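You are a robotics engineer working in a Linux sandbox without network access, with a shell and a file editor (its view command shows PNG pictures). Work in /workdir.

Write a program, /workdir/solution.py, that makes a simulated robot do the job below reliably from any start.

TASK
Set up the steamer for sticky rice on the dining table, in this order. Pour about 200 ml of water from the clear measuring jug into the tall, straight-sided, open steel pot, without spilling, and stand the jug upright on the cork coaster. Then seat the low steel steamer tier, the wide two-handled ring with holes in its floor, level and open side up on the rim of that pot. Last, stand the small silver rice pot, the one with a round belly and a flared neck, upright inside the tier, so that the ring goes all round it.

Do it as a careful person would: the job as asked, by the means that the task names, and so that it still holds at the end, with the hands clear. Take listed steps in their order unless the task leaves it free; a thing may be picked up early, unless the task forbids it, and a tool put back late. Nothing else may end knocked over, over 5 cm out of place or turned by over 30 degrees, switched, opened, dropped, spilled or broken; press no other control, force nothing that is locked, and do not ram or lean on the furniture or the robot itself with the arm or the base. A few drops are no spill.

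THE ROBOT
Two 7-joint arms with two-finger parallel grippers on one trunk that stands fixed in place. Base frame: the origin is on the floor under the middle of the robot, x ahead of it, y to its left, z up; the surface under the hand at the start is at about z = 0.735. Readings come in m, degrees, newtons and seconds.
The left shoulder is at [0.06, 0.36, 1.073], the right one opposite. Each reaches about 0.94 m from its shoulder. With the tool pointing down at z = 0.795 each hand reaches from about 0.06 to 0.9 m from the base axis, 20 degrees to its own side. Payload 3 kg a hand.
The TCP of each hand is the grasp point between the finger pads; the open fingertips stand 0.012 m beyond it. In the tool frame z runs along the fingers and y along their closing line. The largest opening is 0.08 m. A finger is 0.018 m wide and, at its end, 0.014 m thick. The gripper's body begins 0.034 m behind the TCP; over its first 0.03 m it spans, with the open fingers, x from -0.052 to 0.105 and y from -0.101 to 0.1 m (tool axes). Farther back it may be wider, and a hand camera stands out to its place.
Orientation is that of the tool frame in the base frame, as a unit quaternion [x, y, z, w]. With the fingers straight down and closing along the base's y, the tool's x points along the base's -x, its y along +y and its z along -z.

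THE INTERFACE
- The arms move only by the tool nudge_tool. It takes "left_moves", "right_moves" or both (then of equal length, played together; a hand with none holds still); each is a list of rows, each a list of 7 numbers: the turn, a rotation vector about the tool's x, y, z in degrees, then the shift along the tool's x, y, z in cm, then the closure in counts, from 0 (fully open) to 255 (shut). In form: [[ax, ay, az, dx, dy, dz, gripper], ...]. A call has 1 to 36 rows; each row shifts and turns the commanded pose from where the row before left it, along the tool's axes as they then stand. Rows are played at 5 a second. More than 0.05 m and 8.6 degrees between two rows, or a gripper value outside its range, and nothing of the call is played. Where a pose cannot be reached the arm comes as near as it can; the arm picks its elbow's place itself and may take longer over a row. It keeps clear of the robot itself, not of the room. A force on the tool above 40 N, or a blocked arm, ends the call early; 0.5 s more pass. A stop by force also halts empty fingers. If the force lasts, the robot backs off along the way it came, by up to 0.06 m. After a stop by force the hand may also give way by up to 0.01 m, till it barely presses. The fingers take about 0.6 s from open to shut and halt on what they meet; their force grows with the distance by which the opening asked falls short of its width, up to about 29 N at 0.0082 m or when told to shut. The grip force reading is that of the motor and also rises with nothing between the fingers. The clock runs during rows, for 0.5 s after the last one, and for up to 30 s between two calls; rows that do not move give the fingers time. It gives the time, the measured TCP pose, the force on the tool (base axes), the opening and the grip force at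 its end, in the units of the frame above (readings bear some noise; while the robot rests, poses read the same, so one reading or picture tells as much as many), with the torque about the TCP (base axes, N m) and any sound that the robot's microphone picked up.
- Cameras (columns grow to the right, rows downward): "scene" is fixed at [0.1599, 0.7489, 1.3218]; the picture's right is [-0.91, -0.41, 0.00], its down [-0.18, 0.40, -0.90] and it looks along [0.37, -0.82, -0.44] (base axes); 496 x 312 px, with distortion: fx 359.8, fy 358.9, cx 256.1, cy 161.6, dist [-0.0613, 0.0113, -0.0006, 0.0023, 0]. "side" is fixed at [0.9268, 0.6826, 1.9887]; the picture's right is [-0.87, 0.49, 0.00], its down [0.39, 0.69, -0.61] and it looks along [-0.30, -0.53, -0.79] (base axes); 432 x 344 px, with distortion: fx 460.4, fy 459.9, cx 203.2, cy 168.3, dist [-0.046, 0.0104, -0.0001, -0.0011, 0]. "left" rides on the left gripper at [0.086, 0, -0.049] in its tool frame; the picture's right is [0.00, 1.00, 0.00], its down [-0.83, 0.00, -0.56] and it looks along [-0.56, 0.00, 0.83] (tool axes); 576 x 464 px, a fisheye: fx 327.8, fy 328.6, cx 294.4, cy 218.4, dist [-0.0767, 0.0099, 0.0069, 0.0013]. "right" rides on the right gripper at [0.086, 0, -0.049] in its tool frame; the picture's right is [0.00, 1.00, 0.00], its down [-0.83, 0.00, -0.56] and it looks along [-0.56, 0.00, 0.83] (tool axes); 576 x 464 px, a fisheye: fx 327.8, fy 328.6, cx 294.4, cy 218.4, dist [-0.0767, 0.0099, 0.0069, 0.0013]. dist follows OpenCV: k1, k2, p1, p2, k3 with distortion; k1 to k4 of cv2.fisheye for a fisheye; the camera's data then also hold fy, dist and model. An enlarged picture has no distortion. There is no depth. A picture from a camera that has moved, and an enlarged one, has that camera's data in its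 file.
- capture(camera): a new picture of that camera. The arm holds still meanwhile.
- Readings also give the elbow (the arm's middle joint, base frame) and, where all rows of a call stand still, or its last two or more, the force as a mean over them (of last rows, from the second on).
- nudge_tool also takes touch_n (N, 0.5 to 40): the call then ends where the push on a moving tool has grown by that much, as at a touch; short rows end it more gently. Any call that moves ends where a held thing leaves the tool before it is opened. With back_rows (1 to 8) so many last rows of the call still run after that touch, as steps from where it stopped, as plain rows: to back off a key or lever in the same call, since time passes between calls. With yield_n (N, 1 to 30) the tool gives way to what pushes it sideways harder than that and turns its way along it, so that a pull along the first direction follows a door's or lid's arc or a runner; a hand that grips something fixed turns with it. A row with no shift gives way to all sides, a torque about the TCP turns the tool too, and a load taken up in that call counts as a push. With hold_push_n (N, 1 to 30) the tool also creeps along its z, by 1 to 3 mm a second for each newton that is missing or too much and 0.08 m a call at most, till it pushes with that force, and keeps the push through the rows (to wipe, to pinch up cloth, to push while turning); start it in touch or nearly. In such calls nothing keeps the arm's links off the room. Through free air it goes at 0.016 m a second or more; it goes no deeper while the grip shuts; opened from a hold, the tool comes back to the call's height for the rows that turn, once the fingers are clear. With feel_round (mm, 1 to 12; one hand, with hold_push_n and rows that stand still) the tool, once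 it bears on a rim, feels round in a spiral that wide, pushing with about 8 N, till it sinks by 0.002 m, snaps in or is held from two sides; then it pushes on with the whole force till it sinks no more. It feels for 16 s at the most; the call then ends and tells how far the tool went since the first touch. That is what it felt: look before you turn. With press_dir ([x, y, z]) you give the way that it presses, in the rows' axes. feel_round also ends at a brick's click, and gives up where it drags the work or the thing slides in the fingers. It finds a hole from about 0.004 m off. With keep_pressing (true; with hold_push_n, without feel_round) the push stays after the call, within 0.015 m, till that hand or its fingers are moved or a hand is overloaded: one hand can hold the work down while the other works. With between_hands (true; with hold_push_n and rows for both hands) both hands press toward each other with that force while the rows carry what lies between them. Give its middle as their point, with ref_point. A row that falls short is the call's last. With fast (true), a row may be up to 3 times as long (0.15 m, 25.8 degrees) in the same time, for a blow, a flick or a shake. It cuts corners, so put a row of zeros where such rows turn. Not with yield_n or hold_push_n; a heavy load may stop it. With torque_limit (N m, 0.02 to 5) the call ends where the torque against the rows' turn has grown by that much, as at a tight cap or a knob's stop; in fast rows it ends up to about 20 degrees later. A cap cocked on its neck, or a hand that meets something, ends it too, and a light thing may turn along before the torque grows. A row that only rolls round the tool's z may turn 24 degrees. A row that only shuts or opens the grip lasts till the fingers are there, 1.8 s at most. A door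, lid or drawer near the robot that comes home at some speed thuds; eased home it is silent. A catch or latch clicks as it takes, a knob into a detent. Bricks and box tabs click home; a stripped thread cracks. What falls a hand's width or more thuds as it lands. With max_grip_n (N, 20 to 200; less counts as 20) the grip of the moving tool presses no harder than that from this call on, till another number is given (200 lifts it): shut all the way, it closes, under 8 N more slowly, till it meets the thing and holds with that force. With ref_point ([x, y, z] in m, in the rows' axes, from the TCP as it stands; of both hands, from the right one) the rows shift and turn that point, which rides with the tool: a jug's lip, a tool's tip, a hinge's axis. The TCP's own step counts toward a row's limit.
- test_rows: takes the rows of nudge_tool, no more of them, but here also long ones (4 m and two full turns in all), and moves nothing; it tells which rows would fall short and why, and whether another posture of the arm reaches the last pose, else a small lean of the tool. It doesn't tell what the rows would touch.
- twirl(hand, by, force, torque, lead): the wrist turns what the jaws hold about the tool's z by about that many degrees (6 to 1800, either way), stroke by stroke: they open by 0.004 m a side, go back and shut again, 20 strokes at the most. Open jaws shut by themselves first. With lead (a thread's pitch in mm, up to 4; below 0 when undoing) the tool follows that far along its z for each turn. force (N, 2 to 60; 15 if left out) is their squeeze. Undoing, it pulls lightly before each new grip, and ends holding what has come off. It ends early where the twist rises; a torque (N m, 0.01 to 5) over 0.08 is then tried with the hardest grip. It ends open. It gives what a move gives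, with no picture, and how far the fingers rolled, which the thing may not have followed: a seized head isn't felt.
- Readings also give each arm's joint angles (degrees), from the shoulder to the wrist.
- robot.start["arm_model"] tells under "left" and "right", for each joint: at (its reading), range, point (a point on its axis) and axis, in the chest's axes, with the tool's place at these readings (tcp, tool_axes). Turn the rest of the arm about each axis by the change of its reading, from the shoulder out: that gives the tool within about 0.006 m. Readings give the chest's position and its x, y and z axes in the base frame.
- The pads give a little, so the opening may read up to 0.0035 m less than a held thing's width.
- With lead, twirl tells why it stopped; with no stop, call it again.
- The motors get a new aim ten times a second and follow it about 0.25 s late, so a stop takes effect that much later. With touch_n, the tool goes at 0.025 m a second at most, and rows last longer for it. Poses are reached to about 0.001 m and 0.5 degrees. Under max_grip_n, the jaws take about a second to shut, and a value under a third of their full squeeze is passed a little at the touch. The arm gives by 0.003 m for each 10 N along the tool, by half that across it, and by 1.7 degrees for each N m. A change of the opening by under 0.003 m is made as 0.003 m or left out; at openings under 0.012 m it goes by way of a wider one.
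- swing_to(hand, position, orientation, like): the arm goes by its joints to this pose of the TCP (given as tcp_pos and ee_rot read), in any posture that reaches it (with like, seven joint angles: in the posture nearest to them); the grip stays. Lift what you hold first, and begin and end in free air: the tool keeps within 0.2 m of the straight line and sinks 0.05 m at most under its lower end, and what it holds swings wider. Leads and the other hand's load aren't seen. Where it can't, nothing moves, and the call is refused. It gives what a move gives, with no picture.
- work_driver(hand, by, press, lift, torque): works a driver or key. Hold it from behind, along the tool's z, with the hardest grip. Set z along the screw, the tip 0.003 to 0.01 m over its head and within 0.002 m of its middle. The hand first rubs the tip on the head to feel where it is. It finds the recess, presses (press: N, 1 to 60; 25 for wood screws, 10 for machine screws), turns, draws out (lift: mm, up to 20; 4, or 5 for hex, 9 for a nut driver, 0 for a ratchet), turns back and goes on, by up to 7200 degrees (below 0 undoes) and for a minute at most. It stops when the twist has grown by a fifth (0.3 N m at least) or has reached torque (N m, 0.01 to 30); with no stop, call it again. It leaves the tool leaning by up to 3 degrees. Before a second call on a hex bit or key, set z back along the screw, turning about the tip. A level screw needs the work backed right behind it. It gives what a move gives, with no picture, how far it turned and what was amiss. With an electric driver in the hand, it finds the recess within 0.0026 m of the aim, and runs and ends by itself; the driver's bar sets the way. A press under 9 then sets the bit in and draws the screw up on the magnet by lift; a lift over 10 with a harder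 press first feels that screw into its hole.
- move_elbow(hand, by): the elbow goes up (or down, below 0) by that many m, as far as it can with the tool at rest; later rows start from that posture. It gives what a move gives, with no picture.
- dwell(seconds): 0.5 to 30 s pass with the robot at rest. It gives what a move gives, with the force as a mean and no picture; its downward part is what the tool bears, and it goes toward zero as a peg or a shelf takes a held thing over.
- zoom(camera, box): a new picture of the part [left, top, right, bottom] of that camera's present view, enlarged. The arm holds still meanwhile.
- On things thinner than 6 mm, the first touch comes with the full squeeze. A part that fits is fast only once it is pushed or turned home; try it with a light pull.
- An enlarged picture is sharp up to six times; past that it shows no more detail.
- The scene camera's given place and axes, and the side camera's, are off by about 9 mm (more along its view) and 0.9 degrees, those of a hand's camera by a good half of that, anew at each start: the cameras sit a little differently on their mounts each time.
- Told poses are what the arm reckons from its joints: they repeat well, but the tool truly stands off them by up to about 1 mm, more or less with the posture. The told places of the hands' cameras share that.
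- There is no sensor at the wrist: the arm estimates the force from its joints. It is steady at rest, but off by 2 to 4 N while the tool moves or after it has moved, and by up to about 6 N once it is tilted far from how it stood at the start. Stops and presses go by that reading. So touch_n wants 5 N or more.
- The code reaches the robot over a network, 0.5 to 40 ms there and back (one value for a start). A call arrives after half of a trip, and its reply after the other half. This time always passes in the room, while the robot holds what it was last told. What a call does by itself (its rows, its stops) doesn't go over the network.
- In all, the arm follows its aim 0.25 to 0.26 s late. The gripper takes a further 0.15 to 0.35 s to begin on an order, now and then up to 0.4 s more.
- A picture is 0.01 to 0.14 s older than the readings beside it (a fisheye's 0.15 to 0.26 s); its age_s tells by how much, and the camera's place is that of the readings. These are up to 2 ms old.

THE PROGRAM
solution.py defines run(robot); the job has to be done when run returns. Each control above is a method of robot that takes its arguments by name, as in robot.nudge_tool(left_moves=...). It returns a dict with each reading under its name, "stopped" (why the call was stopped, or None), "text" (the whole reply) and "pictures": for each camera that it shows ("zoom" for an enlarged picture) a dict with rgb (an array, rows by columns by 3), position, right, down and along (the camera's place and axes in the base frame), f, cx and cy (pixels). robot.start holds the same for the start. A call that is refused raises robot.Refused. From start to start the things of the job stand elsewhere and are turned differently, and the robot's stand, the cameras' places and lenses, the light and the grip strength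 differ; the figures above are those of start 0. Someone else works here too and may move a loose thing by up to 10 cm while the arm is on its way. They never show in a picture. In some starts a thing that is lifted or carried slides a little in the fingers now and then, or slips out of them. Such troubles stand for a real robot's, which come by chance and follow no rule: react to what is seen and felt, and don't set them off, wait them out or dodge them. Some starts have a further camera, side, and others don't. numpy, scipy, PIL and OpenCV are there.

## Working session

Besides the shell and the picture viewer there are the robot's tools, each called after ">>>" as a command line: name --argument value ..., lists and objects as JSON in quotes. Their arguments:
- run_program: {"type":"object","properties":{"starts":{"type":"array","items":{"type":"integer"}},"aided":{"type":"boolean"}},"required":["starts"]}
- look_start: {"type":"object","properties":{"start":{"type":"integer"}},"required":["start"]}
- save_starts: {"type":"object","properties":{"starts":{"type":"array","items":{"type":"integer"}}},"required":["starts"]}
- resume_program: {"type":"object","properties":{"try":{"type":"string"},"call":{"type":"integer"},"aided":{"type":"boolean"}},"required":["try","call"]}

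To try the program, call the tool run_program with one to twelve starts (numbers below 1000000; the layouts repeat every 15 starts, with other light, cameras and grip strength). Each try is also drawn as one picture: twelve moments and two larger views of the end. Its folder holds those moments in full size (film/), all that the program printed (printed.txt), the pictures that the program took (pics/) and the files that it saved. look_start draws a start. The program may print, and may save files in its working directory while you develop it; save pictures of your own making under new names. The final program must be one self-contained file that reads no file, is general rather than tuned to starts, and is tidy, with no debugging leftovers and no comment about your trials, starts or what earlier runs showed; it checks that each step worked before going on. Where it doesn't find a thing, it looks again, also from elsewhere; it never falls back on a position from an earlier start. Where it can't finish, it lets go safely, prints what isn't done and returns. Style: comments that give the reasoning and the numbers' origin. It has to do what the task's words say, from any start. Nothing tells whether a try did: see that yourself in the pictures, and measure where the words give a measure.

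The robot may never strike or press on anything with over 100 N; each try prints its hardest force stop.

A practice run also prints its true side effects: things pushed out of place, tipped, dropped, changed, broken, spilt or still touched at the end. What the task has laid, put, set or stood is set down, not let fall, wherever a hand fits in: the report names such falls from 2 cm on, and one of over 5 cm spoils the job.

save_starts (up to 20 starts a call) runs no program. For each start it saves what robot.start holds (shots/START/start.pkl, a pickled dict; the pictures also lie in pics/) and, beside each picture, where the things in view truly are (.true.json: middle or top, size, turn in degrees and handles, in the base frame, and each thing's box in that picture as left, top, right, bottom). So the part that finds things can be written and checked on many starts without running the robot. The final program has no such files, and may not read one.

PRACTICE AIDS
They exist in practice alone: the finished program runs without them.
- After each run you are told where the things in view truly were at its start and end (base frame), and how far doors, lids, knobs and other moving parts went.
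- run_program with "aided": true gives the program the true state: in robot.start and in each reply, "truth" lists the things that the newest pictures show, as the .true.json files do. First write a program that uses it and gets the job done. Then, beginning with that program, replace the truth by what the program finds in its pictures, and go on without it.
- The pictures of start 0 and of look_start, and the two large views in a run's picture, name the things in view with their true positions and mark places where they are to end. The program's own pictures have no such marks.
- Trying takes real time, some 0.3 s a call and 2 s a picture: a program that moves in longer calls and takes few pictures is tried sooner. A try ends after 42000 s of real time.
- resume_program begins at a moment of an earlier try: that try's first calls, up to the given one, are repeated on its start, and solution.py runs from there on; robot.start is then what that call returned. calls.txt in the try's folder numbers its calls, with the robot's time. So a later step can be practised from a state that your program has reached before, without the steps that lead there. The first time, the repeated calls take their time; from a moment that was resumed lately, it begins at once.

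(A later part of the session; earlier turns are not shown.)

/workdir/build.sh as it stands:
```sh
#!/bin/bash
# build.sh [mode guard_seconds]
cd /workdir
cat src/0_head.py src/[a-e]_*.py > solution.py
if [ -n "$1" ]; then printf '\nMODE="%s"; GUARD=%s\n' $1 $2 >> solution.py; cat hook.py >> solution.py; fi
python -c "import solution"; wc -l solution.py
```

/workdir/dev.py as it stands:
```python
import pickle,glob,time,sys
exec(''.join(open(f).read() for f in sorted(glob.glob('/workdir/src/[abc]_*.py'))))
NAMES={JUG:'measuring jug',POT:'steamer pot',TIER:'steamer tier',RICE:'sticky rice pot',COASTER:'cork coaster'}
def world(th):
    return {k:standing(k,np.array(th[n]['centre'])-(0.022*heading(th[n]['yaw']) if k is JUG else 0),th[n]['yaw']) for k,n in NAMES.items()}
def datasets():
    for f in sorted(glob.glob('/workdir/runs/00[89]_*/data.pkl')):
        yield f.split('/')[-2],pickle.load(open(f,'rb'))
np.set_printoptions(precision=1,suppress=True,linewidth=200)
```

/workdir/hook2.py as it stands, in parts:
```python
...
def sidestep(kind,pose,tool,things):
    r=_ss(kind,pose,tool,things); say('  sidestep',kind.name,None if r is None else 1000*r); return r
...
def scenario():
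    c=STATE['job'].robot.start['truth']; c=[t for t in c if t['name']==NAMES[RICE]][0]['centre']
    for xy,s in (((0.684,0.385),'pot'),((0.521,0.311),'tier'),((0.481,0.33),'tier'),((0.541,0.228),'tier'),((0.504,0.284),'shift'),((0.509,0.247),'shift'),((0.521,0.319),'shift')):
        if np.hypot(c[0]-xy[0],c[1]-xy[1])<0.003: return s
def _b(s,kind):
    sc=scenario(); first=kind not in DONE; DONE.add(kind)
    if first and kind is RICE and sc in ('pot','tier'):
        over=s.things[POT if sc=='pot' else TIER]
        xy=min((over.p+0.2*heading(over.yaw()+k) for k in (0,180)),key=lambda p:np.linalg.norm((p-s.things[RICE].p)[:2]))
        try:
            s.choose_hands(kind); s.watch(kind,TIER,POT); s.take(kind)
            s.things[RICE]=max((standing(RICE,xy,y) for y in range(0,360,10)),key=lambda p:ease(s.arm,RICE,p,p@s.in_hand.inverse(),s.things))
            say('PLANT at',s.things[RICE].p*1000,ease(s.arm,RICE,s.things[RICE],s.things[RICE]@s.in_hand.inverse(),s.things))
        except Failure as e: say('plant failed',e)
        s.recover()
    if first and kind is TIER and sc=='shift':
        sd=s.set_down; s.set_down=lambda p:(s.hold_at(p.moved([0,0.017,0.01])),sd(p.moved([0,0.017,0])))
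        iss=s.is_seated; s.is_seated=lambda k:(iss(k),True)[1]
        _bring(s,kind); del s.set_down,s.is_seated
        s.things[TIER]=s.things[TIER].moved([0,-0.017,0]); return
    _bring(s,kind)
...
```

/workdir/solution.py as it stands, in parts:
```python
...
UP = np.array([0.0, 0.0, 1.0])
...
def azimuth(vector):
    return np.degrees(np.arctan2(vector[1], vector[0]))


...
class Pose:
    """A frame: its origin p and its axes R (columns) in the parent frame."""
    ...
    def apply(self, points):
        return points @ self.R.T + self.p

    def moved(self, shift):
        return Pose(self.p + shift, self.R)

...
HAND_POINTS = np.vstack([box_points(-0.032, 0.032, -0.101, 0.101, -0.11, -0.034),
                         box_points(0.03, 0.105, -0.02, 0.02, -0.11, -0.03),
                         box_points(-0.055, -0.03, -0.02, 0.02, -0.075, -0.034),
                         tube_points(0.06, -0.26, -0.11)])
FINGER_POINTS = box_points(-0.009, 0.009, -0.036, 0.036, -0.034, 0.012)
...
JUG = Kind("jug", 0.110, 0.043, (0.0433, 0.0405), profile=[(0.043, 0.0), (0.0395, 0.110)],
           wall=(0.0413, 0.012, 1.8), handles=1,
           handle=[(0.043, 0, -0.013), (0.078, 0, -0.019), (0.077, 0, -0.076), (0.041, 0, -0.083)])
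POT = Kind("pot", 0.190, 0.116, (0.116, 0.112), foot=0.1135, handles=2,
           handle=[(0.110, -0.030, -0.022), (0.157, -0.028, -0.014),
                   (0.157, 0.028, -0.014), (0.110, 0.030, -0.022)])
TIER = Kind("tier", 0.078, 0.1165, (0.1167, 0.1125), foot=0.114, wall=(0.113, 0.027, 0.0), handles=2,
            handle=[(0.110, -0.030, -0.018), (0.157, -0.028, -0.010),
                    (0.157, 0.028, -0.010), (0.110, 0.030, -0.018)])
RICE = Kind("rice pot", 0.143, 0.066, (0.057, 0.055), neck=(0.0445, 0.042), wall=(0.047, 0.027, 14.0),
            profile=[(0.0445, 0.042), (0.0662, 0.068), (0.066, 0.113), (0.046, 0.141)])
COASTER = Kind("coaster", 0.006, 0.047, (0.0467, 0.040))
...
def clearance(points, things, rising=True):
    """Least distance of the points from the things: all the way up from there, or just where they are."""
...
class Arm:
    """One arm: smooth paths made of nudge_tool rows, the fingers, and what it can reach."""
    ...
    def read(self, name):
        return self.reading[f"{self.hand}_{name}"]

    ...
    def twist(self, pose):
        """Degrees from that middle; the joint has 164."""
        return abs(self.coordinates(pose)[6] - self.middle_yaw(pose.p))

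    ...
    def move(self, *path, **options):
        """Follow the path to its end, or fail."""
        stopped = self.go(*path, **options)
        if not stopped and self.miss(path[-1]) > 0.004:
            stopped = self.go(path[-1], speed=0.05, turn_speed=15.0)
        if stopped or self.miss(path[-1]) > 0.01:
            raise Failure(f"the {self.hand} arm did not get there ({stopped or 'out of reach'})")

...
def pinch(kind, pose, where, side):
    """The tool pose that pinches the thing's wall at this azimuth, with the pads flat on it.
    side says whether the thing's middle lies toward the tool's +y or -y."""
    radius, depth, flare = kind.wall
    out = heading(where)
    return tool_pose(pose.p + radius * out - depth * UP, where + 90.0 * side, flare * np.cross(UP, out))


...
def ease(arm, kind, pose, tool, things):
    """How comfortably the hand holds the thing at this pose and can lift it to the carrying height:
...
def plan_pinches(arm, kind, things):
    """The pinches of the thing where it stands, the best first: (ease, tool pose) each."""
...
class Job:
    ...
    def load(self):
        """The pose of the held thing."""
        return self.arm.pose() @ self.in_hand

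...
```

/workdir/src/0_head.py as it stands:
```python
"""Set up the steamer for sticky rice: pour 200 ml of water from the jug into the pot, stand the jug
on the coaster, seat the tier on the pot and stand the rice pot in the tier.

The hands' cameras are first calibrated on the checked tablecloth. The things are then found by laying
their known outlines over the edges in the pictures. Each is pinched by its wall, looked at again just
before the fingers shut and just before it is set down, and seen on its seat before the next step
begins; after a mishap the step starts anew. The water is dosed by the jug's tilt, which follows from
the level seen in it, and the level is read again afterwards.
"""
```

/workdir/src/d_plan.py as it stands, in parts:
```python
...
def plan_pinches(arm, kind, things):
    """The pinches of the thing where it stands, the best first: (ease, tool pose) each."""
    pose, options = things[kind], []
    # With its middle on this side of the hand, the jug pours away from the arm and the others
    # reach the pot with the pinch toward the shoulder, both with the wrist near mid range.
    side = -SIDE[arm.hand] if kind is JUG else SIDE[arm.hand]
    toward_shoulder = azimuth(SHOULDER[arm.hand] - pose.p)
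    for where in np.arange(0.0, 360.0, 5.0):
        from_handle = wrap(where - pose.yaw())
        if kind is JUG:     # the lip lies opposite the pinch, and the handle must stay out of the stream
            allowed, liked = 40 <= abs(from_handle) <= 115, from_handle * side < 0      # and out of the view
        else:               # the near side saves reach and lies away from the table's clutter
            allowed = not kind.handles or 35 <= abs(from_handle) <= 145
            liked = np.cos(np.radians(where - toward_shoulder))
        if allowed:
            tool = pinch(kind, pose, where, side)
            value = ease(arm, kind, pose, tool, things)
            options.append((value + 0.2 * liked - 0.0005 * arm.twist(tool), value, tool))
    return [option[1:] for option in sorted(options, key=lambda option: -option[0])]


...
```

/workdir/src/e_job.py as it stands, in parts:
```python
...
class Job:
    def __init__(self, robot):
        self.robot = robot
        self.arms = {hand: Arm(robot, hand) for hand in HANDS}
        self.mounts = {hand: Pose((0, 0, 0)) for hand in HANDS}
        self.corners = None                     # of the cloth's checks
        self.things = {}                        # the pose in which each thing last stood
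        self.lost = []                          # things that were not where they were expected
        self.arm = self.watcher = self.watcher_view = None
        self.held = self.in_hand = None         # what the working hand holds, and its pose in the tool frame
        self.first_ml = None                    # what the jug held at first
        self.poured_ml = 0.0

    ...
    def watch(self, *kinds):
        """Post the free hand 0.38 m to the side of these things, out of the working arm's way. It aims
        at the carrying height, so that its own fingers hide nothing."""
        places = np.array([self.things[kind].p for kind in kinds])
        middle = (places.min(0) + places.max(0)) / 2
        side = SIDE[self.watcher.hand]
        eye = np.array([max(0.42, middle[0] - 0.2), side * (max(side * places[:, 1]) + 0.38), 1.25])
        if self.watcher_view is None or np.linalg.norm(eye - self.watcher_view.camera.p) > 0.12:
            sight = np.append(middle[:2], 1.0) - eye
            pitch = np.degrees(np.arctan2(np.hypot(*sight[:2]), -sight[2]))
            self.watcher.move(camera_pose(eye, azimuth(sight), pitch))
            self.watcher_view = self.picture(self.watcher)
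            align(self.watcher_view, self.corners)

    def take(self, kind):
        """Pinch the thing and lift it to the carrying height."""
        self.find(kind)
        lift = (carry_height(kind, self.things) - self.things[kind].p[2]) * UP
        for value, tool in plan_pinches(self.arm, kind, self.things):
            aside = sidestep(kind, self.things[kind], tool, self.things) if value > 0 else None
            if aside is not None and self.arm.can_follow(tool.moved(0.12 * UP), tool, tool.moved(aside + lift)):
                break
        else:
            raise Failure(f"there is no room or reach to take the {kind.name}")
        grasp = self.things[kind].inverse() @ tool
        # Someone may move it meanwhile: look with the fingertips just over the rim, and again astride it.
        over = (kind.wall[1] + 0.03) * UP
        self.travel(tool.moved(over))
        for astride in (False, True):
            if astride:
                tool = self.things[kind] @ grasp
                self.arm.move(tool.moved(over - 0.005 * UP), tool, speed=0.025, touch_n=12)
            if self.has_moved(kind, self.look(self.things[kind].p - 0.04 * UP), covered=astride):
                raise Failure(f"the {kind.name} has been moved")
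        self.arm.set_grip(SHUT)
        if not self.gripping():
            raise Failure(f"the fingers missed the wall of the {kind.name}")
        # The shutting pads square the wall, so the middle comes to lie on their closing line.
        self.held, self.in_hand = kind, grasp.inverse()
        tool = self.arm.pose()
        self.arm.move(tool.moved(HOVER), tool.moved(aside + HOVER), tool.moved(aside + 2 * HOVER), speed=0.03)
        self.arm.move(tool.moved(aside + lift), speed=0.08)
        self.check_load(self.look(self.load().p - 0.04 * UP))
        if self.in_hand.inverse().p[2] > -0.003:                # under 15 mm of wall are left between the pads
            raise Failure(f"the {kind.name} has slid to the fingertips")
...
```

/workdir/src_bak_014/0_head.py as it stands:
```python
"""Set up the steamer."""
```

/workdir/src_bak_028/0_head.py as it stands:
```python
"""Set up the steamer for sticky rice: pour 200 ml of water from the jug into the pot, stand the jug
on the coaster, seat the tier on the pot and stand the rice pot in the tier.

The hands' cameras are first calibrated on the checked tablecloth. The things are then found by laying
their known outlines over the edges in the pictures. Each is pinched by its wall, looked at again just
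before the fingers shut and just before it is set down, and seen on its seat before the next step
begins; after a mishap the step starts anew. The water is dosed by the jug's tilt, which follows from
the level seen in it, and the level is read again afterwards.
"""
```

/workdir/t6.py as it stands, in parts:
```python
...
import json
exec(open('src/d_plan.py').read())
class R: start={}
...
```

>>> run_program --starts '[107,84,86,90,88,82,91,80,83,92,93,94]' --aided true

```text
start 107: the program ran to its end; ended at 252 s after 151 calls; force stops 0; side effects: none; picture: runs/029_start107/film.png
truly, at the start (base frame, m): measuring jug middle [0.5, 0.09, 0.79], turned 90.0 degrees; steamer pot middle [0.717, 0.199, 0.83], turned -95.0 degrees; cork coaster middle [0.46, 0.19, 0.738], turned 90.0 degrees; steamer tier middle [0.427, -0.199, 0.774], turned 73.0 degrees; sticky rice pot middle [0.489, 0.333, 0.806], turned 177.0 degrees
truly, at the end (base frame, m): measuring jug middle [0.459, 0.17, 0.796], turned -83.0 degrees; steamer pot middle [0.717, 0.199, 0.83], turned -95.0 degrees; cork coaster middle [0.46, 0.19, 0.738], turned 90.0 degrees; steamer tier middle [0.715, 0.198, 0.964], turned 125.0 degrees; sticky rice pot middle [0.715, 0.198, 1.001], turned 174.0 degrees
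The steamer is set up, with about 0 of the jug's 232 ml in the pot.
Not done: that is not the 200 ml asked for.

start 84: the program ran to its end; ended at 292 s after 183 calls; force stops 0; side effects: something was spilt; picture: runs/029_start84/film.png
truly, at the start (base frame, m): measuring jug middle [0.55, 0.04, 0.79], turned 90.0 degrees; steamer pot middle [0.79, 0.13, 0.83], turned 90.0 degrees; cork coaster middle [0.51, 0.14, 0.738], turned 90.0 degrees; steamer tier middle [0.605, -0.203, 0.774], turned -164.0 degrees; sticky rice pot middle [0.53, 0.275, 0.806], turned 93.0 degrees
truly, at the end (base frame, m): measuring jug middle [0.509, 0.119, 0.796], turned -94.0 degrees; steamer pot middle [0.79, 0.13, 0.83], turned 90.0 degrees; cork coaster middle [0.51, 0.14, 0.738], turned 90.0 degrees; steamer tier middle [0.789, 0.129, 0.964], turned -169.0 degrees; sticky rice pot middle [0.788, 0.128, 1.001], turned 91.0 degrees
Starting the step anew: the left arm did not get there (stopped in row 6 (left hand): the held thing left the tool; the commanded pose is now the measured one).
The steamer is set up, with about 0 of the jug's 276 ml in the pot.
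Not done: that is not the 200 ml asked for.

start 86: the program ran to its end; ended at 466 s after 290 calls; force stops 0; side effects: none; picture: runs/029_start86/film.png
truly, at the start (base frame, m): measuring jug middle [0.55, 0.04, 0.79], turned 90.0 degrees; steamer pot middle [0.79, 0.13, 0.83], turned 90.0 degrees; cork coaster middle [0.51, 0.14, 0.738], turned 90.0 degrees; steamer tier middle [0.527, -0.206, 0.774], turned 162.0 degrees; sticky rice pot middle [0.684, 0.385, 0.806], turned 167.0 degrees
truly, at the end (base frame, m): measuring jug middle [0.516, 0.16, 0.796], turned 76.0 degrees; steamer pot middle [0.79, 0.13, 0.83], turned 90.0 degrees; cork coaster middle [0.51, 0.14, 0.738], turned 90.0 degrees; steamer tier middle [0.79, 0.13, 0.964], turned 170.0 degrees; sticky rice pot middle [0.782, 0.329, 0.806], turned 79.0 degrees
Starting the step anew: the rice pot is not to be seen standing upright.
Starting the step anew: the rice pot is not to be seen standing upright.
Starting the step anew: the rice pot is not to be seen standing upright.
Starting the step anew: the rice pot is not to be seen standing upright.
Starting the step anew: the rice pot is not to be seen standing upright.
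Starting the step anew: the rice pot is not to be seen standing upright.
Starting the step anew: the rice pot is not to be seen standing upright.
Stopped: the rice pot is not to be seen standing upright. Not done: stand the rice pot in the tier.

start 90: the program ran to its end; ended at 458 s after 291 calls; force stops 0; side effects: none; picture: runs/029_start90/film.png
truly, at the start (base frame, m): measuring jug middle [0.5, 0.04, 0.79], turned 90.0 degrees; steamer pot middle [0.74, 0.13, 0.83], turned 90.0 degrees; cork coaster middle [0.46, 0.14, 0.738], turned 90.0 degrees; steamer tier middle [0.522, -0.221, 0.774], turned -22.0 degrees; sticky rice pot middle [0.521, 0.311, 0.806], turned -76.0 degrees
truly, at the end (base frame, m): measuring jug middle [0.472, 0.15, 0.796], turned 33.0 degrees; steamer pot middle [0.74, 0.13, 0.83], turned 90.0 degrees; cork coaster middle [0.459, 0.14, 0.738], turned 90.0 degrees; steamer tier middle [0.736, 0.133, 0.964], turned -30.0 degrees; sticky rice pot middle [0.563, 0.236, 0.806], turned -37.0 degrees
Starting the step anew: the jug has slid to the fingertips.
Starting the step anew: the left arm did not get there (stopped in row 14 (left hand): the force on the tool changed by as much as was asked; the commanded pose now lies on the row's line, as far along as the tool got).
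Starting the step anew: the left arm did not get there (stopped in row 14 (left hand): the force on the tool changed by as much as was asked; the commanded pose now lies on the row's line, as far along as the tool got).
Starting the step anew: the left arm did not get there (stopped in row 14 (left hand): the force on the tool changed by as much as was asked; the commanded pose now lies on the row's line, as far along as the tool got).
Starting the step anew: the left arm did not get there (stopped in row 14 (left hand): the force on the tool changed by as much as was asked; the commanded pose now lies on the row's line, as far along as the tool got).
Starting the step anew: the left arm did not get there (stopped in row 15 (left hand): the force on the tool changed by as much as was asked; the commanded pose now lies on the row's line, as far along as the tool got).
Starting the step anew: there is no room or reach to take the rice pot.
Starting the step anew: the left arm did not get there (stopped in row 14 (left hand): the force on the tool changed by as much as was asked; the commanded pose now lies on the row's line, as far along as the tool got).
Stopped: the left arm did not get there (stopped in row 14 (left hand): the force on the tool changed by as much as was asked; the commanded pose now lies on the row's line, as far along as the tool got). Not done: stand the rice pot in the tier.

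start 88: the program ran to its end; ended at 304 s after 192 calls; force stops 0; side effects: none; picture: runs/029_start88/film.png
truly, at the start (base frame, m): measuring jug middle [0.46, 0.005, 0.79], turned 10.0 degrees; steamer pot middle [0.69, 0.13, 0.83], turned 90.0 degrees; cork coaster middle [0.41, 0.14, 0.738], turned 90.0 degrees; steamer tier middle [0.553, -0.23, 0.774], turned 90.0 degrees; sticky rice pot middle [0.481, 0.33, 0.806], turned 80.0 degrees
truly, at the end (base frame, m): measuring jug middle [0.418, 0.157, 0.796], turned 65.0 degrees; steamer pot middle [0.69, 0.13, 0.83], turned 90.0 degrees; cork coaster middle [0.41, 0.14, 0.738], turned 90.0 degrees; steamer tier middle [0.688, 0.132, 0.964], turned 74.0 degrees; sticky rice pot middle [0.688, 0.132, 1.001], turned 81.0 degrees
Starting the step anew: the right arm did not get there (stopped in row 5 (right hand): the held thing left the tool; the commanded pose is now the measured one).
The steamer is set up, with about 0 of the jug's 269 ml in the pot.
Not done: that is not the 200 ml asked for.

start 82: the program ran to its end; ended at 309 s after 185 calls; force stops 0; side effects: none; picture: runs/029_start82/film.png
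truly, at the start (base frame, m): measuring jug middle [0.55, -0.01, 0.79], turned 90.0 degrees; steamer pot middle [0.79, 0.08, 0.83], turned 90.0 degrees; cork coaster middle [0.51, 0.09, 0.738], turned 90.0 degrees; steamer tier middle [0.454, -0.379, 0.774], turned 86.0 degrees; sticky rice pot middle [0.541, 0.228, 0.806], turned -14.0 degrees
truly, at the end (base frame, m): measuring jug middle [0.529, 0.091, 0.796], turned -1.0 degrees; steamer pot middle [0.79, 0.08, 0.83], turned 90.0 degrees; cork coaster middle [0.51, 0.09, 0.738], turned 90.0 degrees; steamer tier middle [0.787, 0.084, 0.964], turned 153.0 degrees; sticky rice pot middle [0.787, 0.084, 1.001], turned 4.0 degrees
The steamer is set up, with about 0 of the jug's 252 ml in the pot.
Not done: that is not the 200 ml asked for.

start 91: the program ran to its end; ended at 416 s after 269 calls; force stops 0; side effects: none; picture: runs/029_start91/film.png
truly, at the start (base frame, m): measuring jug middle [0.527, 0.082, 0.79], turned 95.0 degrees; steamer pot middle [0.74, 0.13, 0.83], turned 90.0 degrees; cork coaster middle [0.395, 0.114, 0.738], turned -3.0 degrees; steamer tier middle [0.516, -0.241, 0.774], turned 8.0 degrees; sticky rice pot middle [0.504, 0.284, 0.806], turned -112.0 degrees
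truly, at the end (base frame, m): measuring jug middle [0.405, 0.131, 0.796], turned 67.0 degrees; steamer pot middle [0.74, 0.13, 0.83], turned 90.0 degrees; cork coaster middle [0.395, 0.114, 0.738], turned -3.0 degrees; steamer tier middle [0.738, 0.128, 0.964], turned 36.0 degrees; sticky rice pot middle [0.738, 0.129, 1.001], turned -94.0 degrees
Starting the step anew: the rice pot has been moved.
Starting the step anew: the tier has shifted on the pot.
Starting the step anew: the rice pot has slid to the fingertips.
The steamer is set up, with about 0 of the jug's 236 ml in the pot.
Not done: that is not the 200 ml asked for.

start 80: the program ran to its end; ended at 379 s after 245 calls; force stops 0; side effects: none; picture: runs/029_start80/film.png
truly, at the start (base frame, m): measuring jug middle [0.418, -0.07, 0.79], turned -134.0 degrees; steamer pot middle [0.74, 0.08, 0.83], turned 90.0 degrees; cork coaster middle [0.46, 0.09, 0.738], turned 90.0 degrees; steamer tier middle [0.431, -0.404, 0.774], turned 99.0 degrees; sticky rice pot middle [0.509, 0.247, 0.806], turned 108.0 degrees
truly, at the end (base frame, m): measuring jug middle [0.439, 0.086, 0.796], turned -164.0 degrees; steamer pot middle [0.74, 0.08, 0.83], turned 90.0 degrees; cork coaster middle [0.46, 0.09, 0.738], turned 90.0 degrees; steamer tier middle [0.737, 0.076, 0.964], turned -155.0 degrees; sticky rice pot middle [0.736, 0.078, 1.001], turned 114.0 degrees
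Starting the step anew: the tier has shifted on the pot.
Starting the step anew: the rice pot has been moved.
The steamer is set up, with about 0 of the jug's 306 ml in the pot.
Not done: that is not the 200 ml asked for.

start 83: the program ran to its end; ended at 359 s after 227 calls; force stops 0; side effects: none; picture: runs/029_start83/film.png
truly, at the start (base frame, m): measuring jug middle [0.5, 0.04, 0.79], turned 90.0 degrees; steamer pot middle [0.74, 0.13, 0.83], turned 90.0 degrees; cork coaster middle [0.483, 0.173, 0.738], turned 180.0 degrees; steamer tier middle [0.56, -0.22, 0.774], turned 90.0 degrees; sticky rice pot middle [0.521, 0.319, 0.806], turned -71.0 degrees
truly, at the end (base frame, m): measuring jug middle [0.505, 0.178, 0.796], turned 10.0 degrees; steamer pot middle [0.74, 0.128, 0.83], turned 89.0 degrees; cork coaster middle [0.483, 0.173, 0.738], turned 180.0 degrees; steamer tier middle [0.737, 0.126, 0.964], turned 71.0 degrees; sticky rice pot middle [0.739, 0.127, 1.001], turned -68.0 degrees
Starting the step anew: the tier has shifted on the pot.
The steamer is set up, with about 0 of the jug's 269 ml in the pot.
Not done: that is not the 200 ml asked for.

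start 92: the program ran to its end; ended at 253 s after 152 calls; force stops 0; side effects: none; picture: runs/029_start92/film.png
truly, at the start (base frame, m): measuring jug middle [0.5, 0.09, 0.79], turned 90.0 degrees; steamer pot middle [0.717, 0.199, 0.83], turned -95.0 degrees; cork coaster middle [0.46, 0.19, 0.738], turned 90.0 degrees; steamer tier middle [0.427, -0.199, 0.774], turned 73.0 degrees; sticky rice pot middle [0.489, 0.333, 0.806], turned 177.0 degrees; plastic box lid middle [0.725, -0.575, 0.988], turned 130.0 degrees; autumn mug middle [0.688, -0.439, 0.788], turned -130.0 degrees
truly, at the end (base frame, m): measuring jug middle [0.463, 0.173, 0.796], turned -85.0 degrees; steamer pot middle [0.717, 0.199, 0.83], turned -95.0 degrees; cork coaster middle [0.46, 0.19, 0.738], turned 90.0 degrees; steamer tier middle [0.713, 0.203, 0.964], turned 126.0 degrees; sticky rice pot middle [0.712, 0.204, 1.001], turned 173.0 degrees
The steamer is set up, with about 0 of the jug's 294 ml in the pot.
Not done: that is not the 200 ml asked for.

start 93: the program ran to its end; ended at 247 s after 152 calls; force stops 0; side effects: none; picture: runs/029_start93/film.png
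truly, at the start (base frame, m): measuring jug middle [0.454, -0.035, 0.79], turned -15.0 degrees; steamer pot middle [0.74, 0.08, 0.83], turned 90.0 degrees; cork coaster middle [0.46, 0.09, 0.738], turned 90.0 degrees; steamer tier middle [0.56, -0.27, 0.774], turned 90.0 degrees; sticky rice pot middle [0.479, 0.227, 0.806], turned 100.0 degrees
truly, at the end (base frame, m): measuring jug middle [0.462, 0.07, 0.796], turned -80.0 degrees; steamer pot middle [0.74, 0.08, 0.83], turned 90.0 degrees; cork coaster middle [0.46, 0.09, 0.738], turned 90.0 degrees; steamer tier middle [0.738, 0.081, 0.964], turned 89.0 degrees; sticky rice pot middle [0.738, 0.082, 1.001], turned 101.0 degrees
The steamer is set up, with about 0 of the jug's 268 ml in the pot.
Not done: that is not the 200 ml asked for.

start 94: the program ran to its end; ended at 279 s after 170 calls; force stops 0; side effects: none; picture: runs/029_start94/film.png
truly, at the start (base frame, m): measuring jug middle [0.5, -0.01, 0.79], turned 90.0 degrees; steamer pot middle [0.74, 0.08, 0.83], turned 90.0 degrees; cork coaster middle [0.46, 0.09, 0.738], turned 90.0 degrees; steamer tier middle [0.572, -0.235, 0.774], turned 176.0 degrees; sticky rice pot middle [0.54, 0.21, 0.806], turned 90.0 degrees
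truly, at the end (base frame, m): measuring jug middle [0.479, 0.086, 0.796], turned -16.0 degrees; steamer pot middle [0.74, 0.08, 0.83], turned 90.0 degrees; cork coaster middle [0.46, 0.09, 0.738], turned 90.0 degrees; steamer tier middle [0.738, 0.08, 0.964], turned 170.0 degrees; sticky rice pot middle [0.736, 0.081, 1.001], turned 86.0 degrees
Starting the step anew: the tier has been moved.
The steamer is set up, with about 0 of the jug's 254 ml in the pot.
Not done: that is not the 200 ml asked for.
```

```bash
cd /workdir; for s in 86 90; do echo == $s; sed -n '/PLANT/,$p' runs/029_start$s/log.txt | cut -c1-330 | head -42; done; for s in 82 88; do echo == $s; sed -n '/PLANT/,$p' runs/029_start$s/log.txt | cut -c1-170 | head -16; done; cat show.py
```

```text
== 86
[220 #140 r734] PLANT at [781.3 331.3 878. ] 0.16111611751945934
[220 #140 r734] recover left 
[220 #140 r734]   sidestep rice pot [ 0. 50.  0.]
[235 #142 r773] set_down  left 
[237 #143 r779] STOP stopped in row 9 (left hand): the force on the tool changed by as much as was asked; the commanded pose now lies on the row's line, as far along as the tool got {'left_wrist_force': [1.1, -0.7, -1.0], 'left_opening': 0.0031, 'right_wrist_force': [-0.9, 1.7, -0.9], 'right_opening': 0.0422}
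[237 #143 r779] release left z 0.8790
[251 #149 r836] take rice pot left 
[255 #153 r854]   stand rice pot L37 0.7807 0.3301 0.878 d2.2 a0.25 [0.44, 0.07] err [-1.3  1.1  0.5] yaw +0 tilt 0/0.0
[255 #153 r854]   stand rice pot L38 0.7806 0.3302 0.878 d0.7 a0.25 [0.44, 0.07] err [-1.4  1.2  0.5] yaw +0 tilt 0/0.0
[255 #153 r855]   stand rice pot L39 0.7806 0.3302 0.878 d0.7 a0.25 [0.44, 0.07] err [-1.4  1.2  0.5] yaw +0 tilt 0/0.0
[255 #153 r856]   stand rice pot L40 0.7195 0.2461 1.072 d1.5 a0.09 [0.05, 0.12] err [-62.5 -82.9 194.5] yaw +0 tilt 0/0.0
[260 #157 r878]   stand rice pot L41 0.7807 0.3307 0.878 d1.8 a0.24 [0.42, 0.07] err [-1.3  1.7  0.5] yaw +0 tilt 0/0.0
[260 #157 r879]   stand rice pot L42 0.7806 0.3309 0.878 d1.1 a0.24 [0.42, 0.07] err [-1.4  1.9  0.5] yaw +0 tilt 0/0.0
[260 #157 r879]   stand rice pot L43 0.7806 0.3309 0.878 d1.1 a0.24 [0.42, 0.07] err [-1.4  1.9  0.5] yaw +0 tilt 0/0.0
[260 #157 r880]   stand rice pot L44 0.7274 0.1757 1.072 d5.7 a0.04 [0.1, 0.0] err [ -54.6 -153.3  194.5] yaw +0 tilt 0/0.0
[267 #161 r909]   stand rice pot L45 0.7812 0.3300 0.878 d1.9 a0.26 [0.47, 0.06] err [-0.8  1.   0.5] yaw +0 tilt 0/0.0
[267 #161 r909]   stand rice pot L46 0.7813 0.3298 0.878 d1.3 a0.26 [0.47, 0.06] err [-0.7  0.8  0.5] yaw +0 tilt 0/0.0
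[267 #161 r910]   stand rice pot L47 0.7813 0.3298 0.878 d1.3 a0.26 [0.47, 0.06] err [-0.7  0.8  0.5] yaw +0 tilt 0/0.0
[267 #161 r911]   stand rice pot L48 0.7475 0.2462 1.072 d9.5 a0.11 [0.06, 0.13] err [-34.5 -82.8 194.5] yaw +0 tilt 0/0.0
[267 #161 r911] FAIL in take the rice pot is not to be seen standing upright
[267 #161 r911] recover left 
[267 #161 r911] release left 
[278 #167 r953] take rice pot left 
[282 #171 r972]   stand rice pot L49 0.7802 0.3303 0.878 d2.5 a0.24 [0.42, 0.07] err [-1.8  1.3  0.5] yaw +0 tilt 0/0.0
[282 #171 r973]   stand rice pot L50 0.7806 0.3302 0.878 d0.6 a0.24 [0.42, 0.07] err [-1.4  1.2  0.5] yaw +0 tilt 0/0.0
[282 #171 r973]   stand rice pot L51 0.7806 0.3302 0.878 d0.6 a0.24 [0.42, 0.07] err [-1.4  1.2  0.5] yaw +0 tilt 0/0.0
[282 #171 r974]   stand rice pot L52 0.7226 0.2297 1.072 d4.6 a0.10 [0.12, 0.08] err [-59.4 -99.3 194.5] yaw +0 tilt 0/0.0
[287 #175 r998]   stand rice pot L53 0.7806 0.3307 0.878 d1.9 a0.24 [0.42, 0.07] err [-1.4  1.7  0.5] yaw +0 tilt 0/0.0
[287 #175 r998]   stand rice pot L54 0.7808 0.3310 0.878 d1.3 a0.23 [0.41, 0.07] err [-1.2  2.   0.5] yaw +0 tilt 0/0.0
[287 #175 r999]   stand rice pot L55 0.7808 0.3310 0.878 d1.3 a0.23 [0.41, 0.07] err [-1.2  2.   0.5] yaw +0 tilt 0/0.0
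[287 #175 r999]   stand rice pot L56 0.7524 0.1785 1.072 d8.5 a0.08 [0.18, 0.02] err [ -29.6 -150.5  194.5] yaw +0 tilt 0/0.0
[294 #179 r1030]   stand rice pot L57 0.7809 0.3305 0.878 d1.7 a0.26 [0.46, 0.07] err [-1.1  1.5  0.5] yaw +0 tilt 0/0.0
[294 #179 r1030]   stand rice pot L58 0.7810 0.3306 0.878 d1.2 a0.25 [0.46, 0.06] err [-1.   1.6  0.5] yaw +0 tilt 0/0.0
[294 #179 r1031]   stand rice pot L59 0.7810 0.3306 0.878 d1.2 a0.25 [0.46, 0.06] err [-1.   1.6  0.5] yaw +0 tilt 0/0.0
[294 #179 r1032]   stand rice pot L60 0.7479 0.2463 1.072 d10.1 a0.10 [0.05, 0.12] err [-34.1 -82.7 194.5] yaw +0 tilt 0/0.0
[294 #179 r1032] FAIL in take the rice pot is not to be seen standing upright
[294 #179 r1032] recover left 
[294 #179 r1032] release left 
[305 #185 r1076] take rice pot left 
[309 #189 r1093]   stand rice pot L61 0.7805 0.3302 0.878 d2.3 a0.24 [0.43, 0.07] err [-1.5  1.2  0.5] yaw +0 tilt 0/0.0
[309 #189 r1094]   stand rice pot L62 0.7802 0.3306 0.878 d0.6 a0.24 [0.43, 0.07] err [-1.8  1.6  0.5] yaw +0 tilt 0/0.0
[309 #189 r1095]   stand rice pot L63 0.7802 0.3306 0.878 d0.6 a0.24 [0.43, 0.07] err [-1.8  1.6  0.5] yaw +0 tilt 0/0.0
== 90
[264 #163 r862] PLANT at [563. 233. 878.] 0.03663163945036071
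[264 #163 r862] recover left 
[264 #163 r862]   sidestep rice pot [-30.  52.   0.]
[277 #165 r895] set_down  left 
[279 #166 r901] STOP stopped in row 8 (left hand): the force on the tool changed by as much as was asked; the commanded pose now lies on the row's line, as far along as the tool got {'left_wrist_force': [0.3, 1.5, 0.0], 'left_opening': 0.003, 'right_wrist_force': [0.0, 1.3, -1.3], 'right_opening': 0.0418}
[279 #166 r901] release left z 0.8796
[289 #172 r942] take rice pot left 
[293 #176 r959]   stand rice pot L43 0.5624 0.2360 0.878 d2.9 a0.52 [0.39, 0.63] err [-0.6  1.   0.5] yaw +0 tilt 0/0.0
[293 #176 r960]   sidestep rice pot [-25.   43.3   0. ]
[298 #181 r983]   stand rice pot L44 0.5623 0.2358 0.878 d0.2 a0.42 [0.32, 0.62] err [-0.7  0.8  0.5] yaw +0 tilt 0/0.0
[302 #182 r1000] STOP stopped in row 14 (left hand): the force on the tool changed by as much as was asked; the commanded pose now lies on the row's line, as far along as the tool got {'left_wrist_force': [-0.9, 1.0, 3.5], 'left_opening': 0.0418, 'right_wrist_force': [0.2, -2.3, -1.0], 'right_opening': 0.0418}
[302 #182 r1000] FAIL in take the left arm did not get there (stopped in row 14 (left hand): the force on the tool changed by as much as was asked; the commanded pose now lies on the row's line, as far along as the tool got)
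[302 #182 r1000] recover left 
[302 #182 r1000] release left 
[312 #188 r1042] take rice pot left 
[316 #192 r1059]   stand rice pot L45 0.5628 0.2366 0.878 d1.0 a0.53 [0.41, 0.63] err [-0.2  1.6  0.5] yaw +0 tilt 0/0.0
[316 #192 r1060]   sidestep rice pot [-25.   43.3   0. ]
[321 #197 r1083]   stand rice pot L46 0.5628 0.2365 0.878 d0.1 a0.41 [0.31, 0.61] err [-0.2  1.5  0.5] yaw +0 tilt 0/0.0
[325 #198 r1098] STOP stopped in row 14 (left hand): the force on the tool changed by as much as was asked; the commanded pose now lies on the row's line, as far along as the tool got {'left_wrist_force': [-0.2, 0.3, 3.3], 'left_opening': 0.0418, 'right_wrist_force': [0.6, -0.5, 0.5], 'right_opening': 0.0418}
[325 #198 r1098] FAIL in take the left arm did not get there (stopped in row 14 (left hand): the force on the tool changed by as much as was asked; the commanded pose now lies on the row's line, as far along as the tool got)
[325 #198 r1098] recover left 
[325 #198 r1098] release left 
[335 #204 r1140] take rice pot left 
[338 #208 r1158]   stand rice pot L47 0.5627 0.2366 0.878 d0.1 a0.51 [0.4, 0.61] err [-0.3  1.6  0.5] yaw +0 tilt 0/0.0
[338 #208 r1158]   sidestep rice pot [-25.   43.3   0. ]
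[344 #213 r1180]   stand rice pot L48 0.5627 0.2363 0.878 d0.4 a0.42 [0.32, 0.61] err [-0.3  1.3  0.5] yaw +0 tilt 0/0.0
[348 #214 r1195] STOP stopped in row 14 (left hand): the force on the tool changed by as much as was asked; the commanded pose now lies on the row's line, as far along as the tool got {'left_wrist_force': [-1.2, 0.9, 3.9], 'left_opening': 0.0418, 'right_wrist_force': [0.3, 1.3, -0.3], 'right_opening': 0.0418}
[348 #214 r1195] FAIL in take the left arm did not get there (stopped in row 14 (left hand): the force on the tool changed by as much as was asked; the commanded pose now lies on the row's line, as far along as the tool got)
[348 #214 r1195] recover left 
[348 #214 r1195] release left 
[357 #220 r1238] take rice pot left 
[361 #224 r1255]   stand rice pot L49 0.5627 0.2367 0.878 d0.4 a0.52 [0.4, 0.62] err [-0.3  1.7  0.5] yaw +0 tilt 0/0.0
[361 #224 r1256]   sidestep rice pot [-25.   43.3   0. ]
[366 #229 r1279]   stand rice pot L50 0.5628 0.2364 0.878 d0.2 a0.42 [0.32, 0.6] err [-0.2  1.4  0.5] yaw +0 tilt 0/0.0
[370 #230 r1295] STOP stopped in row 14 (left hand): the force on the tool changed by as much as was asked; the commanded pose now lies on the row's line, as far along as the tool got {'left_wrist_force': [0.0, 1.9, 3.1], 'left_opening': 0.0414, 'right_wrist_force': [-0.6, 1.5, -2.5], 'right_opening': 0.0418}
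[370 #230 r1295] FAIL in take the left arm did not get there (stopped in row 14 (left hand): the force on the tool changed by as much as was asked; the commanded pose now lies on the row's line, as far along as the tool got)
[370 #230 r1295] recover left 
[370 #230 r1295] release left 
[380 #236 r1333] take rice pot left 
[384 #240 r1350]   stand rice pot L51 0.5629 0.2364 0.878 d0.1 a0.53 [0.4, 0.63] err [-0.1  0.4  0.5] yaw +0 tilt 0/0.0
[384 #240 r1351]   sidestep rice pot [-25.   43.3   0. ]
[389 #245 r1374]   stand rice pot L52 0.5629 0.2365 0.878 d0.1 a0.43 [0.32, 0.62] err [-0.1  0.5  0.5] yaw +0 tilt 0/0.0
== 82
[228 #140 r763] PLANT at [608.4 170.5 878. ] 0.027320213374954952
[228 #140 r763] recover left 
[228 #140 r763]   sidestep rice pot [-35.4  35.4   0. ]
[241 #142 r799] set_down  left 
[244 #143 r807] STOP stopped in row 10 (left hand): the force on the tool changed by as much as was asked; the commanded pose now lies on the row's line, as far along as 
[244 #143 r807] release left z 0.8784
[254 #149 r852] take rice pot left 
[258 #153 r870]   stand rice pot L39 0.6087 0.1712 0.878 d1.0 a0.48 [0.39, 0.56] err [0.7 0.2 0.5] yaw +0 tilt 0/0.0
[258 #153 r871]   sidestep rice pot [-35.4  35.4   0. ]
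[263 #158 r891]   stand rice pot L40 0.6095 0.1708 0.878 d0.8 a0.38 [0.35, 0.43] err [ 1.5 -0.2  0.5] yaw +0 tilt 0/0.0
[268 #162 r912]   stand rice pot L41 0.6092 0.1705 0.878 d0.4 a0.32 [0.39, 0.23] err [ 1.2 -0.5  0.5] yaw +0 tilt 0/0.0
[279 #168 r948]   held rice pot L42 a0.52 [0.48, 0.57] axis [  0.7 -13.7] r 46.6 depth 27.3 x -4.7 open 0.0029 err [0.9 0.2 1. ] yaw +0 tilt 1/0.7
[279 #168 r948] put left 
[279 #168 r948]   sidestep rice pot [0. 0. 0.]
[286 #172 r970]   held rice pot L43 a0.29 [0.42, 0.16] axis [  0.7 -13.4] r 46.4 depth 27.2 x -4.7 open 0.0029 err [ 0.4 -0.9  0.7] yaw +0 tilt 1/0.7
[286 #172 r970]   stand tier L44 0.7873 0.0841 1.003 d1.6 a0.59 [0.59] err [0.3 0.1 0. ] yaw +1 tilt 0/0.0
== 88
from dev import *
KINDS={k.name:k for k in NAMES}
def load_log(run): return pickle.load(open(f'/workdir/runs/{run}/log.pkl','rb'))
def views_of(e): return [View(p,Pose(*m)) for p,m in e['views']]
def draw(v,kind,pose,col=(0,255,0),im=None):
    im=v.rgb.astype(np.uint8).copy() if im is None else im
    pts,_=body_edges(kind,pose.inverse().apply(v.camera.p))
    px,seen=v.project(pose.apply(pts))
    for (u,w),s in list(zip(px,seen))[::2]:
        if s: cv2.circle(im,(int(round(u*16)),int(round(w*16))),12,col,-1,cv2.LINE_AA,4)
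    return im
def sheet(ims,cols,out='v/m.png',H=480):
    ims=[cv2.resize(i,None,fx=H/i.shape[0],fy=H/i.shape[0],interpolation=cv2.INTER_AREA) for i in ims]
    w=max(i.shape[1] for i in ims); rows=(len(ims)+cols-1)//cols; M=np.zeros((rows*H,cols*w,3),np.uint8)
    for k,i in enumerate(ims): M[k//cols*H:k//cols*H+H,k%cols*w:k%cols*w+i.shape[1]]=i
    cv2.imwrite(out,M[:,:,::-1])
if __name__=='__main__':
    L=load_log(sys.argv[1]); ims=[]
    for i in map(int,sys.argv[2:]):
        e=L[i]
        for v in views_of(e):
            im=draw(v,KINDS[e['kind']],Pose(*e['pose']))
            if e['tag']=='water':
                lv=brentq(lambda l:ml_at(l)-e['ml'],0,.2); px,seen=v.project(circle(inner_radius(lv))[0]+Pose(*e['pose']).apply((lv-JUG_DEPTH)*UP))
                for u,w in px[::3]: cv2.circle(im,(int(u*16),int(w*16)),14,(0,0,255),-1,cv2.LINE_AA,4)
            cv2.putText(im,'L%d %s %s'%(i,e['tag'],e['kind']),(5,18),0,0.6,(255,255,0),2); ims.append(im)
    print([i.shape for i in ims][:2]); sheet(ims,4 if len(ims)>4 else 2,H=440 if len(ims)>4 else 600)
```

View /workdir/runs/029_start90/film.png

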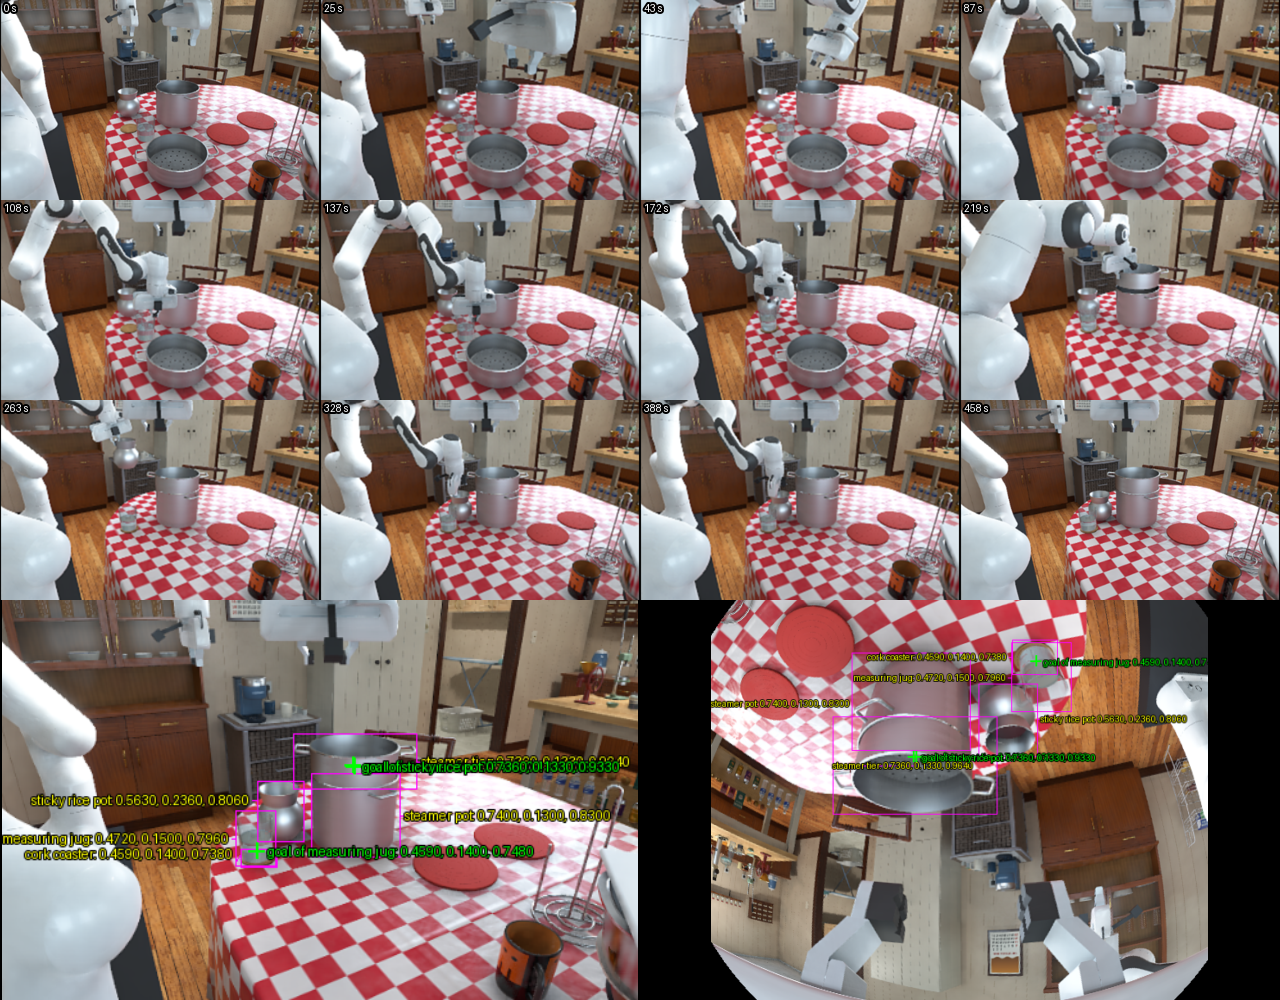

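```bash
cd /workdir && ./build.sh && python - <<'EOF'
import pickle,numpy as np
from solution import *
K={k.name:k for k in (JUG,POT,TIER,RICE,COASTER)}
class R: start={}
arm=Arm(R,'left')
for run,i in (('029_start90',44),('029_start82',40),('029_start86',38)):
    e=pickle.load(open(f'runs/{run}/log.pkl','rb'))[i]; T={K[n]:Pose(*p) for n,p in e['things'].items()}
    print(run)
    for back in (0,0.015):
        opts=[(ease(arm,RICE,T[RICE],t,T),t) for _,t0 in plan_pinches(arm,RICE,T) for t in [t0.moved(-back*t0.R[:,2])]]
        for v,t in ([opts[0]] if not back else [])+[max(opts,key=lambda o:o[0])]:
            pts=t.apply(np.vstack([HAND_POINTS,FINGER_POINTS]))
            print('  back',back,'ease %.2f where %.0f'%(v,azimuth(t.p-T[RICE].p)),{k.name:round(1000*clearance(pts,{k:T[k]}),1) for k in (JUG,POT,TIER)})
EOF
grep -E "take jug" -A14 runs/029_start90/log.txt | grep -E "held|FAIL" | head -4 | cut -c1-170;  grep -E "PLANT|plant|sidestep" runs/029_start88/log.txt
```

```text
1174 solution.py
029_start90
  back 0 ease 0.02 where -125 {'jug': np.float64(4.0), 'pot': np.float64(44.3), 'tier': np.float64(3.7)}
  back 0 ease 0.02 where -125 {'jug': np.float64(4.0), 'pot': np.float64(44.3), 'tier': np.float64(3.7)}
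  back 0.015 ease 0.09 where -125 {'jug': np.float64(10.5), 'pot': np.float64(45.5), 'tier': np.float64(5.6)}
029_start82
  back 0 ease 0.01 where -120 {'jug': np.float64(3.3), 'pot': np.float64(40.8), 'tier': np.float64(3.7)}
  back 0 ease 0.01 where -120 {'jug': np.float64(3.3), 'pot': np.float64(40.8), 'tier': np.float64(3.7)}
  back 0.015 ease 0.03 where -120 {'jug': np.float64(6.1), 'pot': np.float64(41.9), 'tier': np.float64(4.0)}
029_start86
  back 0 ease 0.01 where 180 {'jug': 100.0, 'pot': np.float64(3.3), 'tier': np.float64(33.5)}
  back 0 ease 0.01 where 180 {'jug': 100.0, 'pot': np.float64(3.3), 'tier': np.float64(33.5)}
  back 0.015 ease 0.17 where 105 {'jug': 100.0, 'pot': np.float64(8.0), 'tier': np.float64(38.7)}
[100 #51 r401]   held jug L12 a0.48 [0.46, 0.5] axis [-0.2  4.6] r 41.8 depth -1.8 x 2.7 open 0.0033 err [-0.5  3.9  3.6] yaw +9 tilt 3/3.1
[100 #51 r401] FAIL in take the jug has slid to the fingertips
[144 #80 r523]   held jug L17 a0.43 [0.51, 0.35] axis [0.4 2.5] r 40.2 depth 11.6 x 4.1 open 0.003 err [ 2.9  3.9 -1.1] yaw +1 tilt 0/0.5
[149 #84 r542]   held jug L18 a0.45 [0.55, 0.34] axis [0.4 1.6] r 39.7 depth 11.7 x 4.3 open 0.003 err [ 2.7  4.1 -0.4] yaw +2 tilt 0/0.5
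[82 #36 r323]   sidestep jug [0. 0. 0.]
[104 #55 r406]   sidestep jug [0. 0. 0.]
[148 #83 r533]   sidestep tier [0. 0. 0.]
[178 #106 r611]   sidestep tier [0. 0. 0.]
[198 #121 r663]   sidestep tier [0. 0. 0.]
[232 #145 r762]   sidestep rice pot [0. 0. 0.]
[238 #150 r781] plant failed the rice pot has been moved
[252 #160 r843]   sidestep rice pot [0. 0. 0.]
[274 #175 r923]   sidestep rice pot [0. 0. 0.]
```

```bash
cd /workdir && python - <<'EOF'
def sub(p,*pairs):
    s=open(p).read()
    for old,new in pairs:
        assert s.count(old)==1,(p,old)
        s=s.replace(old,new)
    open(p,'w').write(s)
sub('src/d_plan.py',
('''        if allowed:
            tool = pinch(kind, pose, where, side)
            value = ease(arm, kind, pose, tool, things)
            options.append((value + 0.2 * liked - 0.0005 * arm.twist(tool), value, tool))
''','''        if not allowed:
            continue
        deep = pinch(kind, pose, where, side)
        for less in {0.0, kind.wall[1] - JUG.wall[1]}:          # where room is short, the jug's depth will do
            tool = deep.moved(-less * deep.R[:, 2])
            value = ease(arm, kind, pose, tool, things)
            merit = (min(value, 0.4) if less else value) + 0.2 * liked - 0.0005 * arm.twist(tool)
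            options.append((merit - less, value, tool))
'''))
sub('src/e_job.py',
('''        self.arm = self.watcher = self.watcher_view = None
''','''        self.blocked = []                       # pinches on the way down to which the hand met something
        self.arm = self.watcher = self.watcher_view = None
'''),
('''        eye = np.array([max(0.42, middle[0] - 0.2), side * (max(side * places[:, 1]) + 0.38), 1.25])
''','''        ahead = 0.42 if len(kinds) > 1 else max(0.42, middle[0] - 0.2)      # from back here the pot hides least
        eye = np.array([ahead, side * (max(side * places[:, 1]) + 0.38), 1.25])
'''),
('''            aside = sidestep(kind, self.things[kind], tool, self.things) if value > 0 else None
''','''            if value <= 0 or any(np.linalg.norm(tool.p - place) < 0.01 for place in self.blocked):
                continue
            aside = sidestep(kind, self.things[kind], tool, self.things)
'''),
('''                self.arm.move(tool.moved(over - 0.005 * UP), tool, speed=0.025, touch_n=12)
''','''                try:
                    self.arm.move(tool.moved(over - 0.005 * UP), tool, speed=0.025, touch_n=12)
                except Failure:
                    self.blocked.append(tool.p)
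                    raise
'''))
s=open('hook2.py').read().replace('over.p+0.2*','over.p+0.21*').replace("((0.504,0.284),'shift'),((0.509,0.247),'shift'),((0.521,0.319),'shift')","((0.489,0.333),'tier'),((0.599,0.339),'pot')"); open('hook2.py','w').write(s)
EOF
./build.sh; awk 'length>115' solution.py; OMP_NUM_THREADS=1 timeout 100 python t25.py 3 2 | grep -cE "FAIL"; ./build.sh dry 2400 && cat hook2.py >> solution.py && python -c "import solution"
```

```text
1186 solution.py
0
1267 solution.py
```

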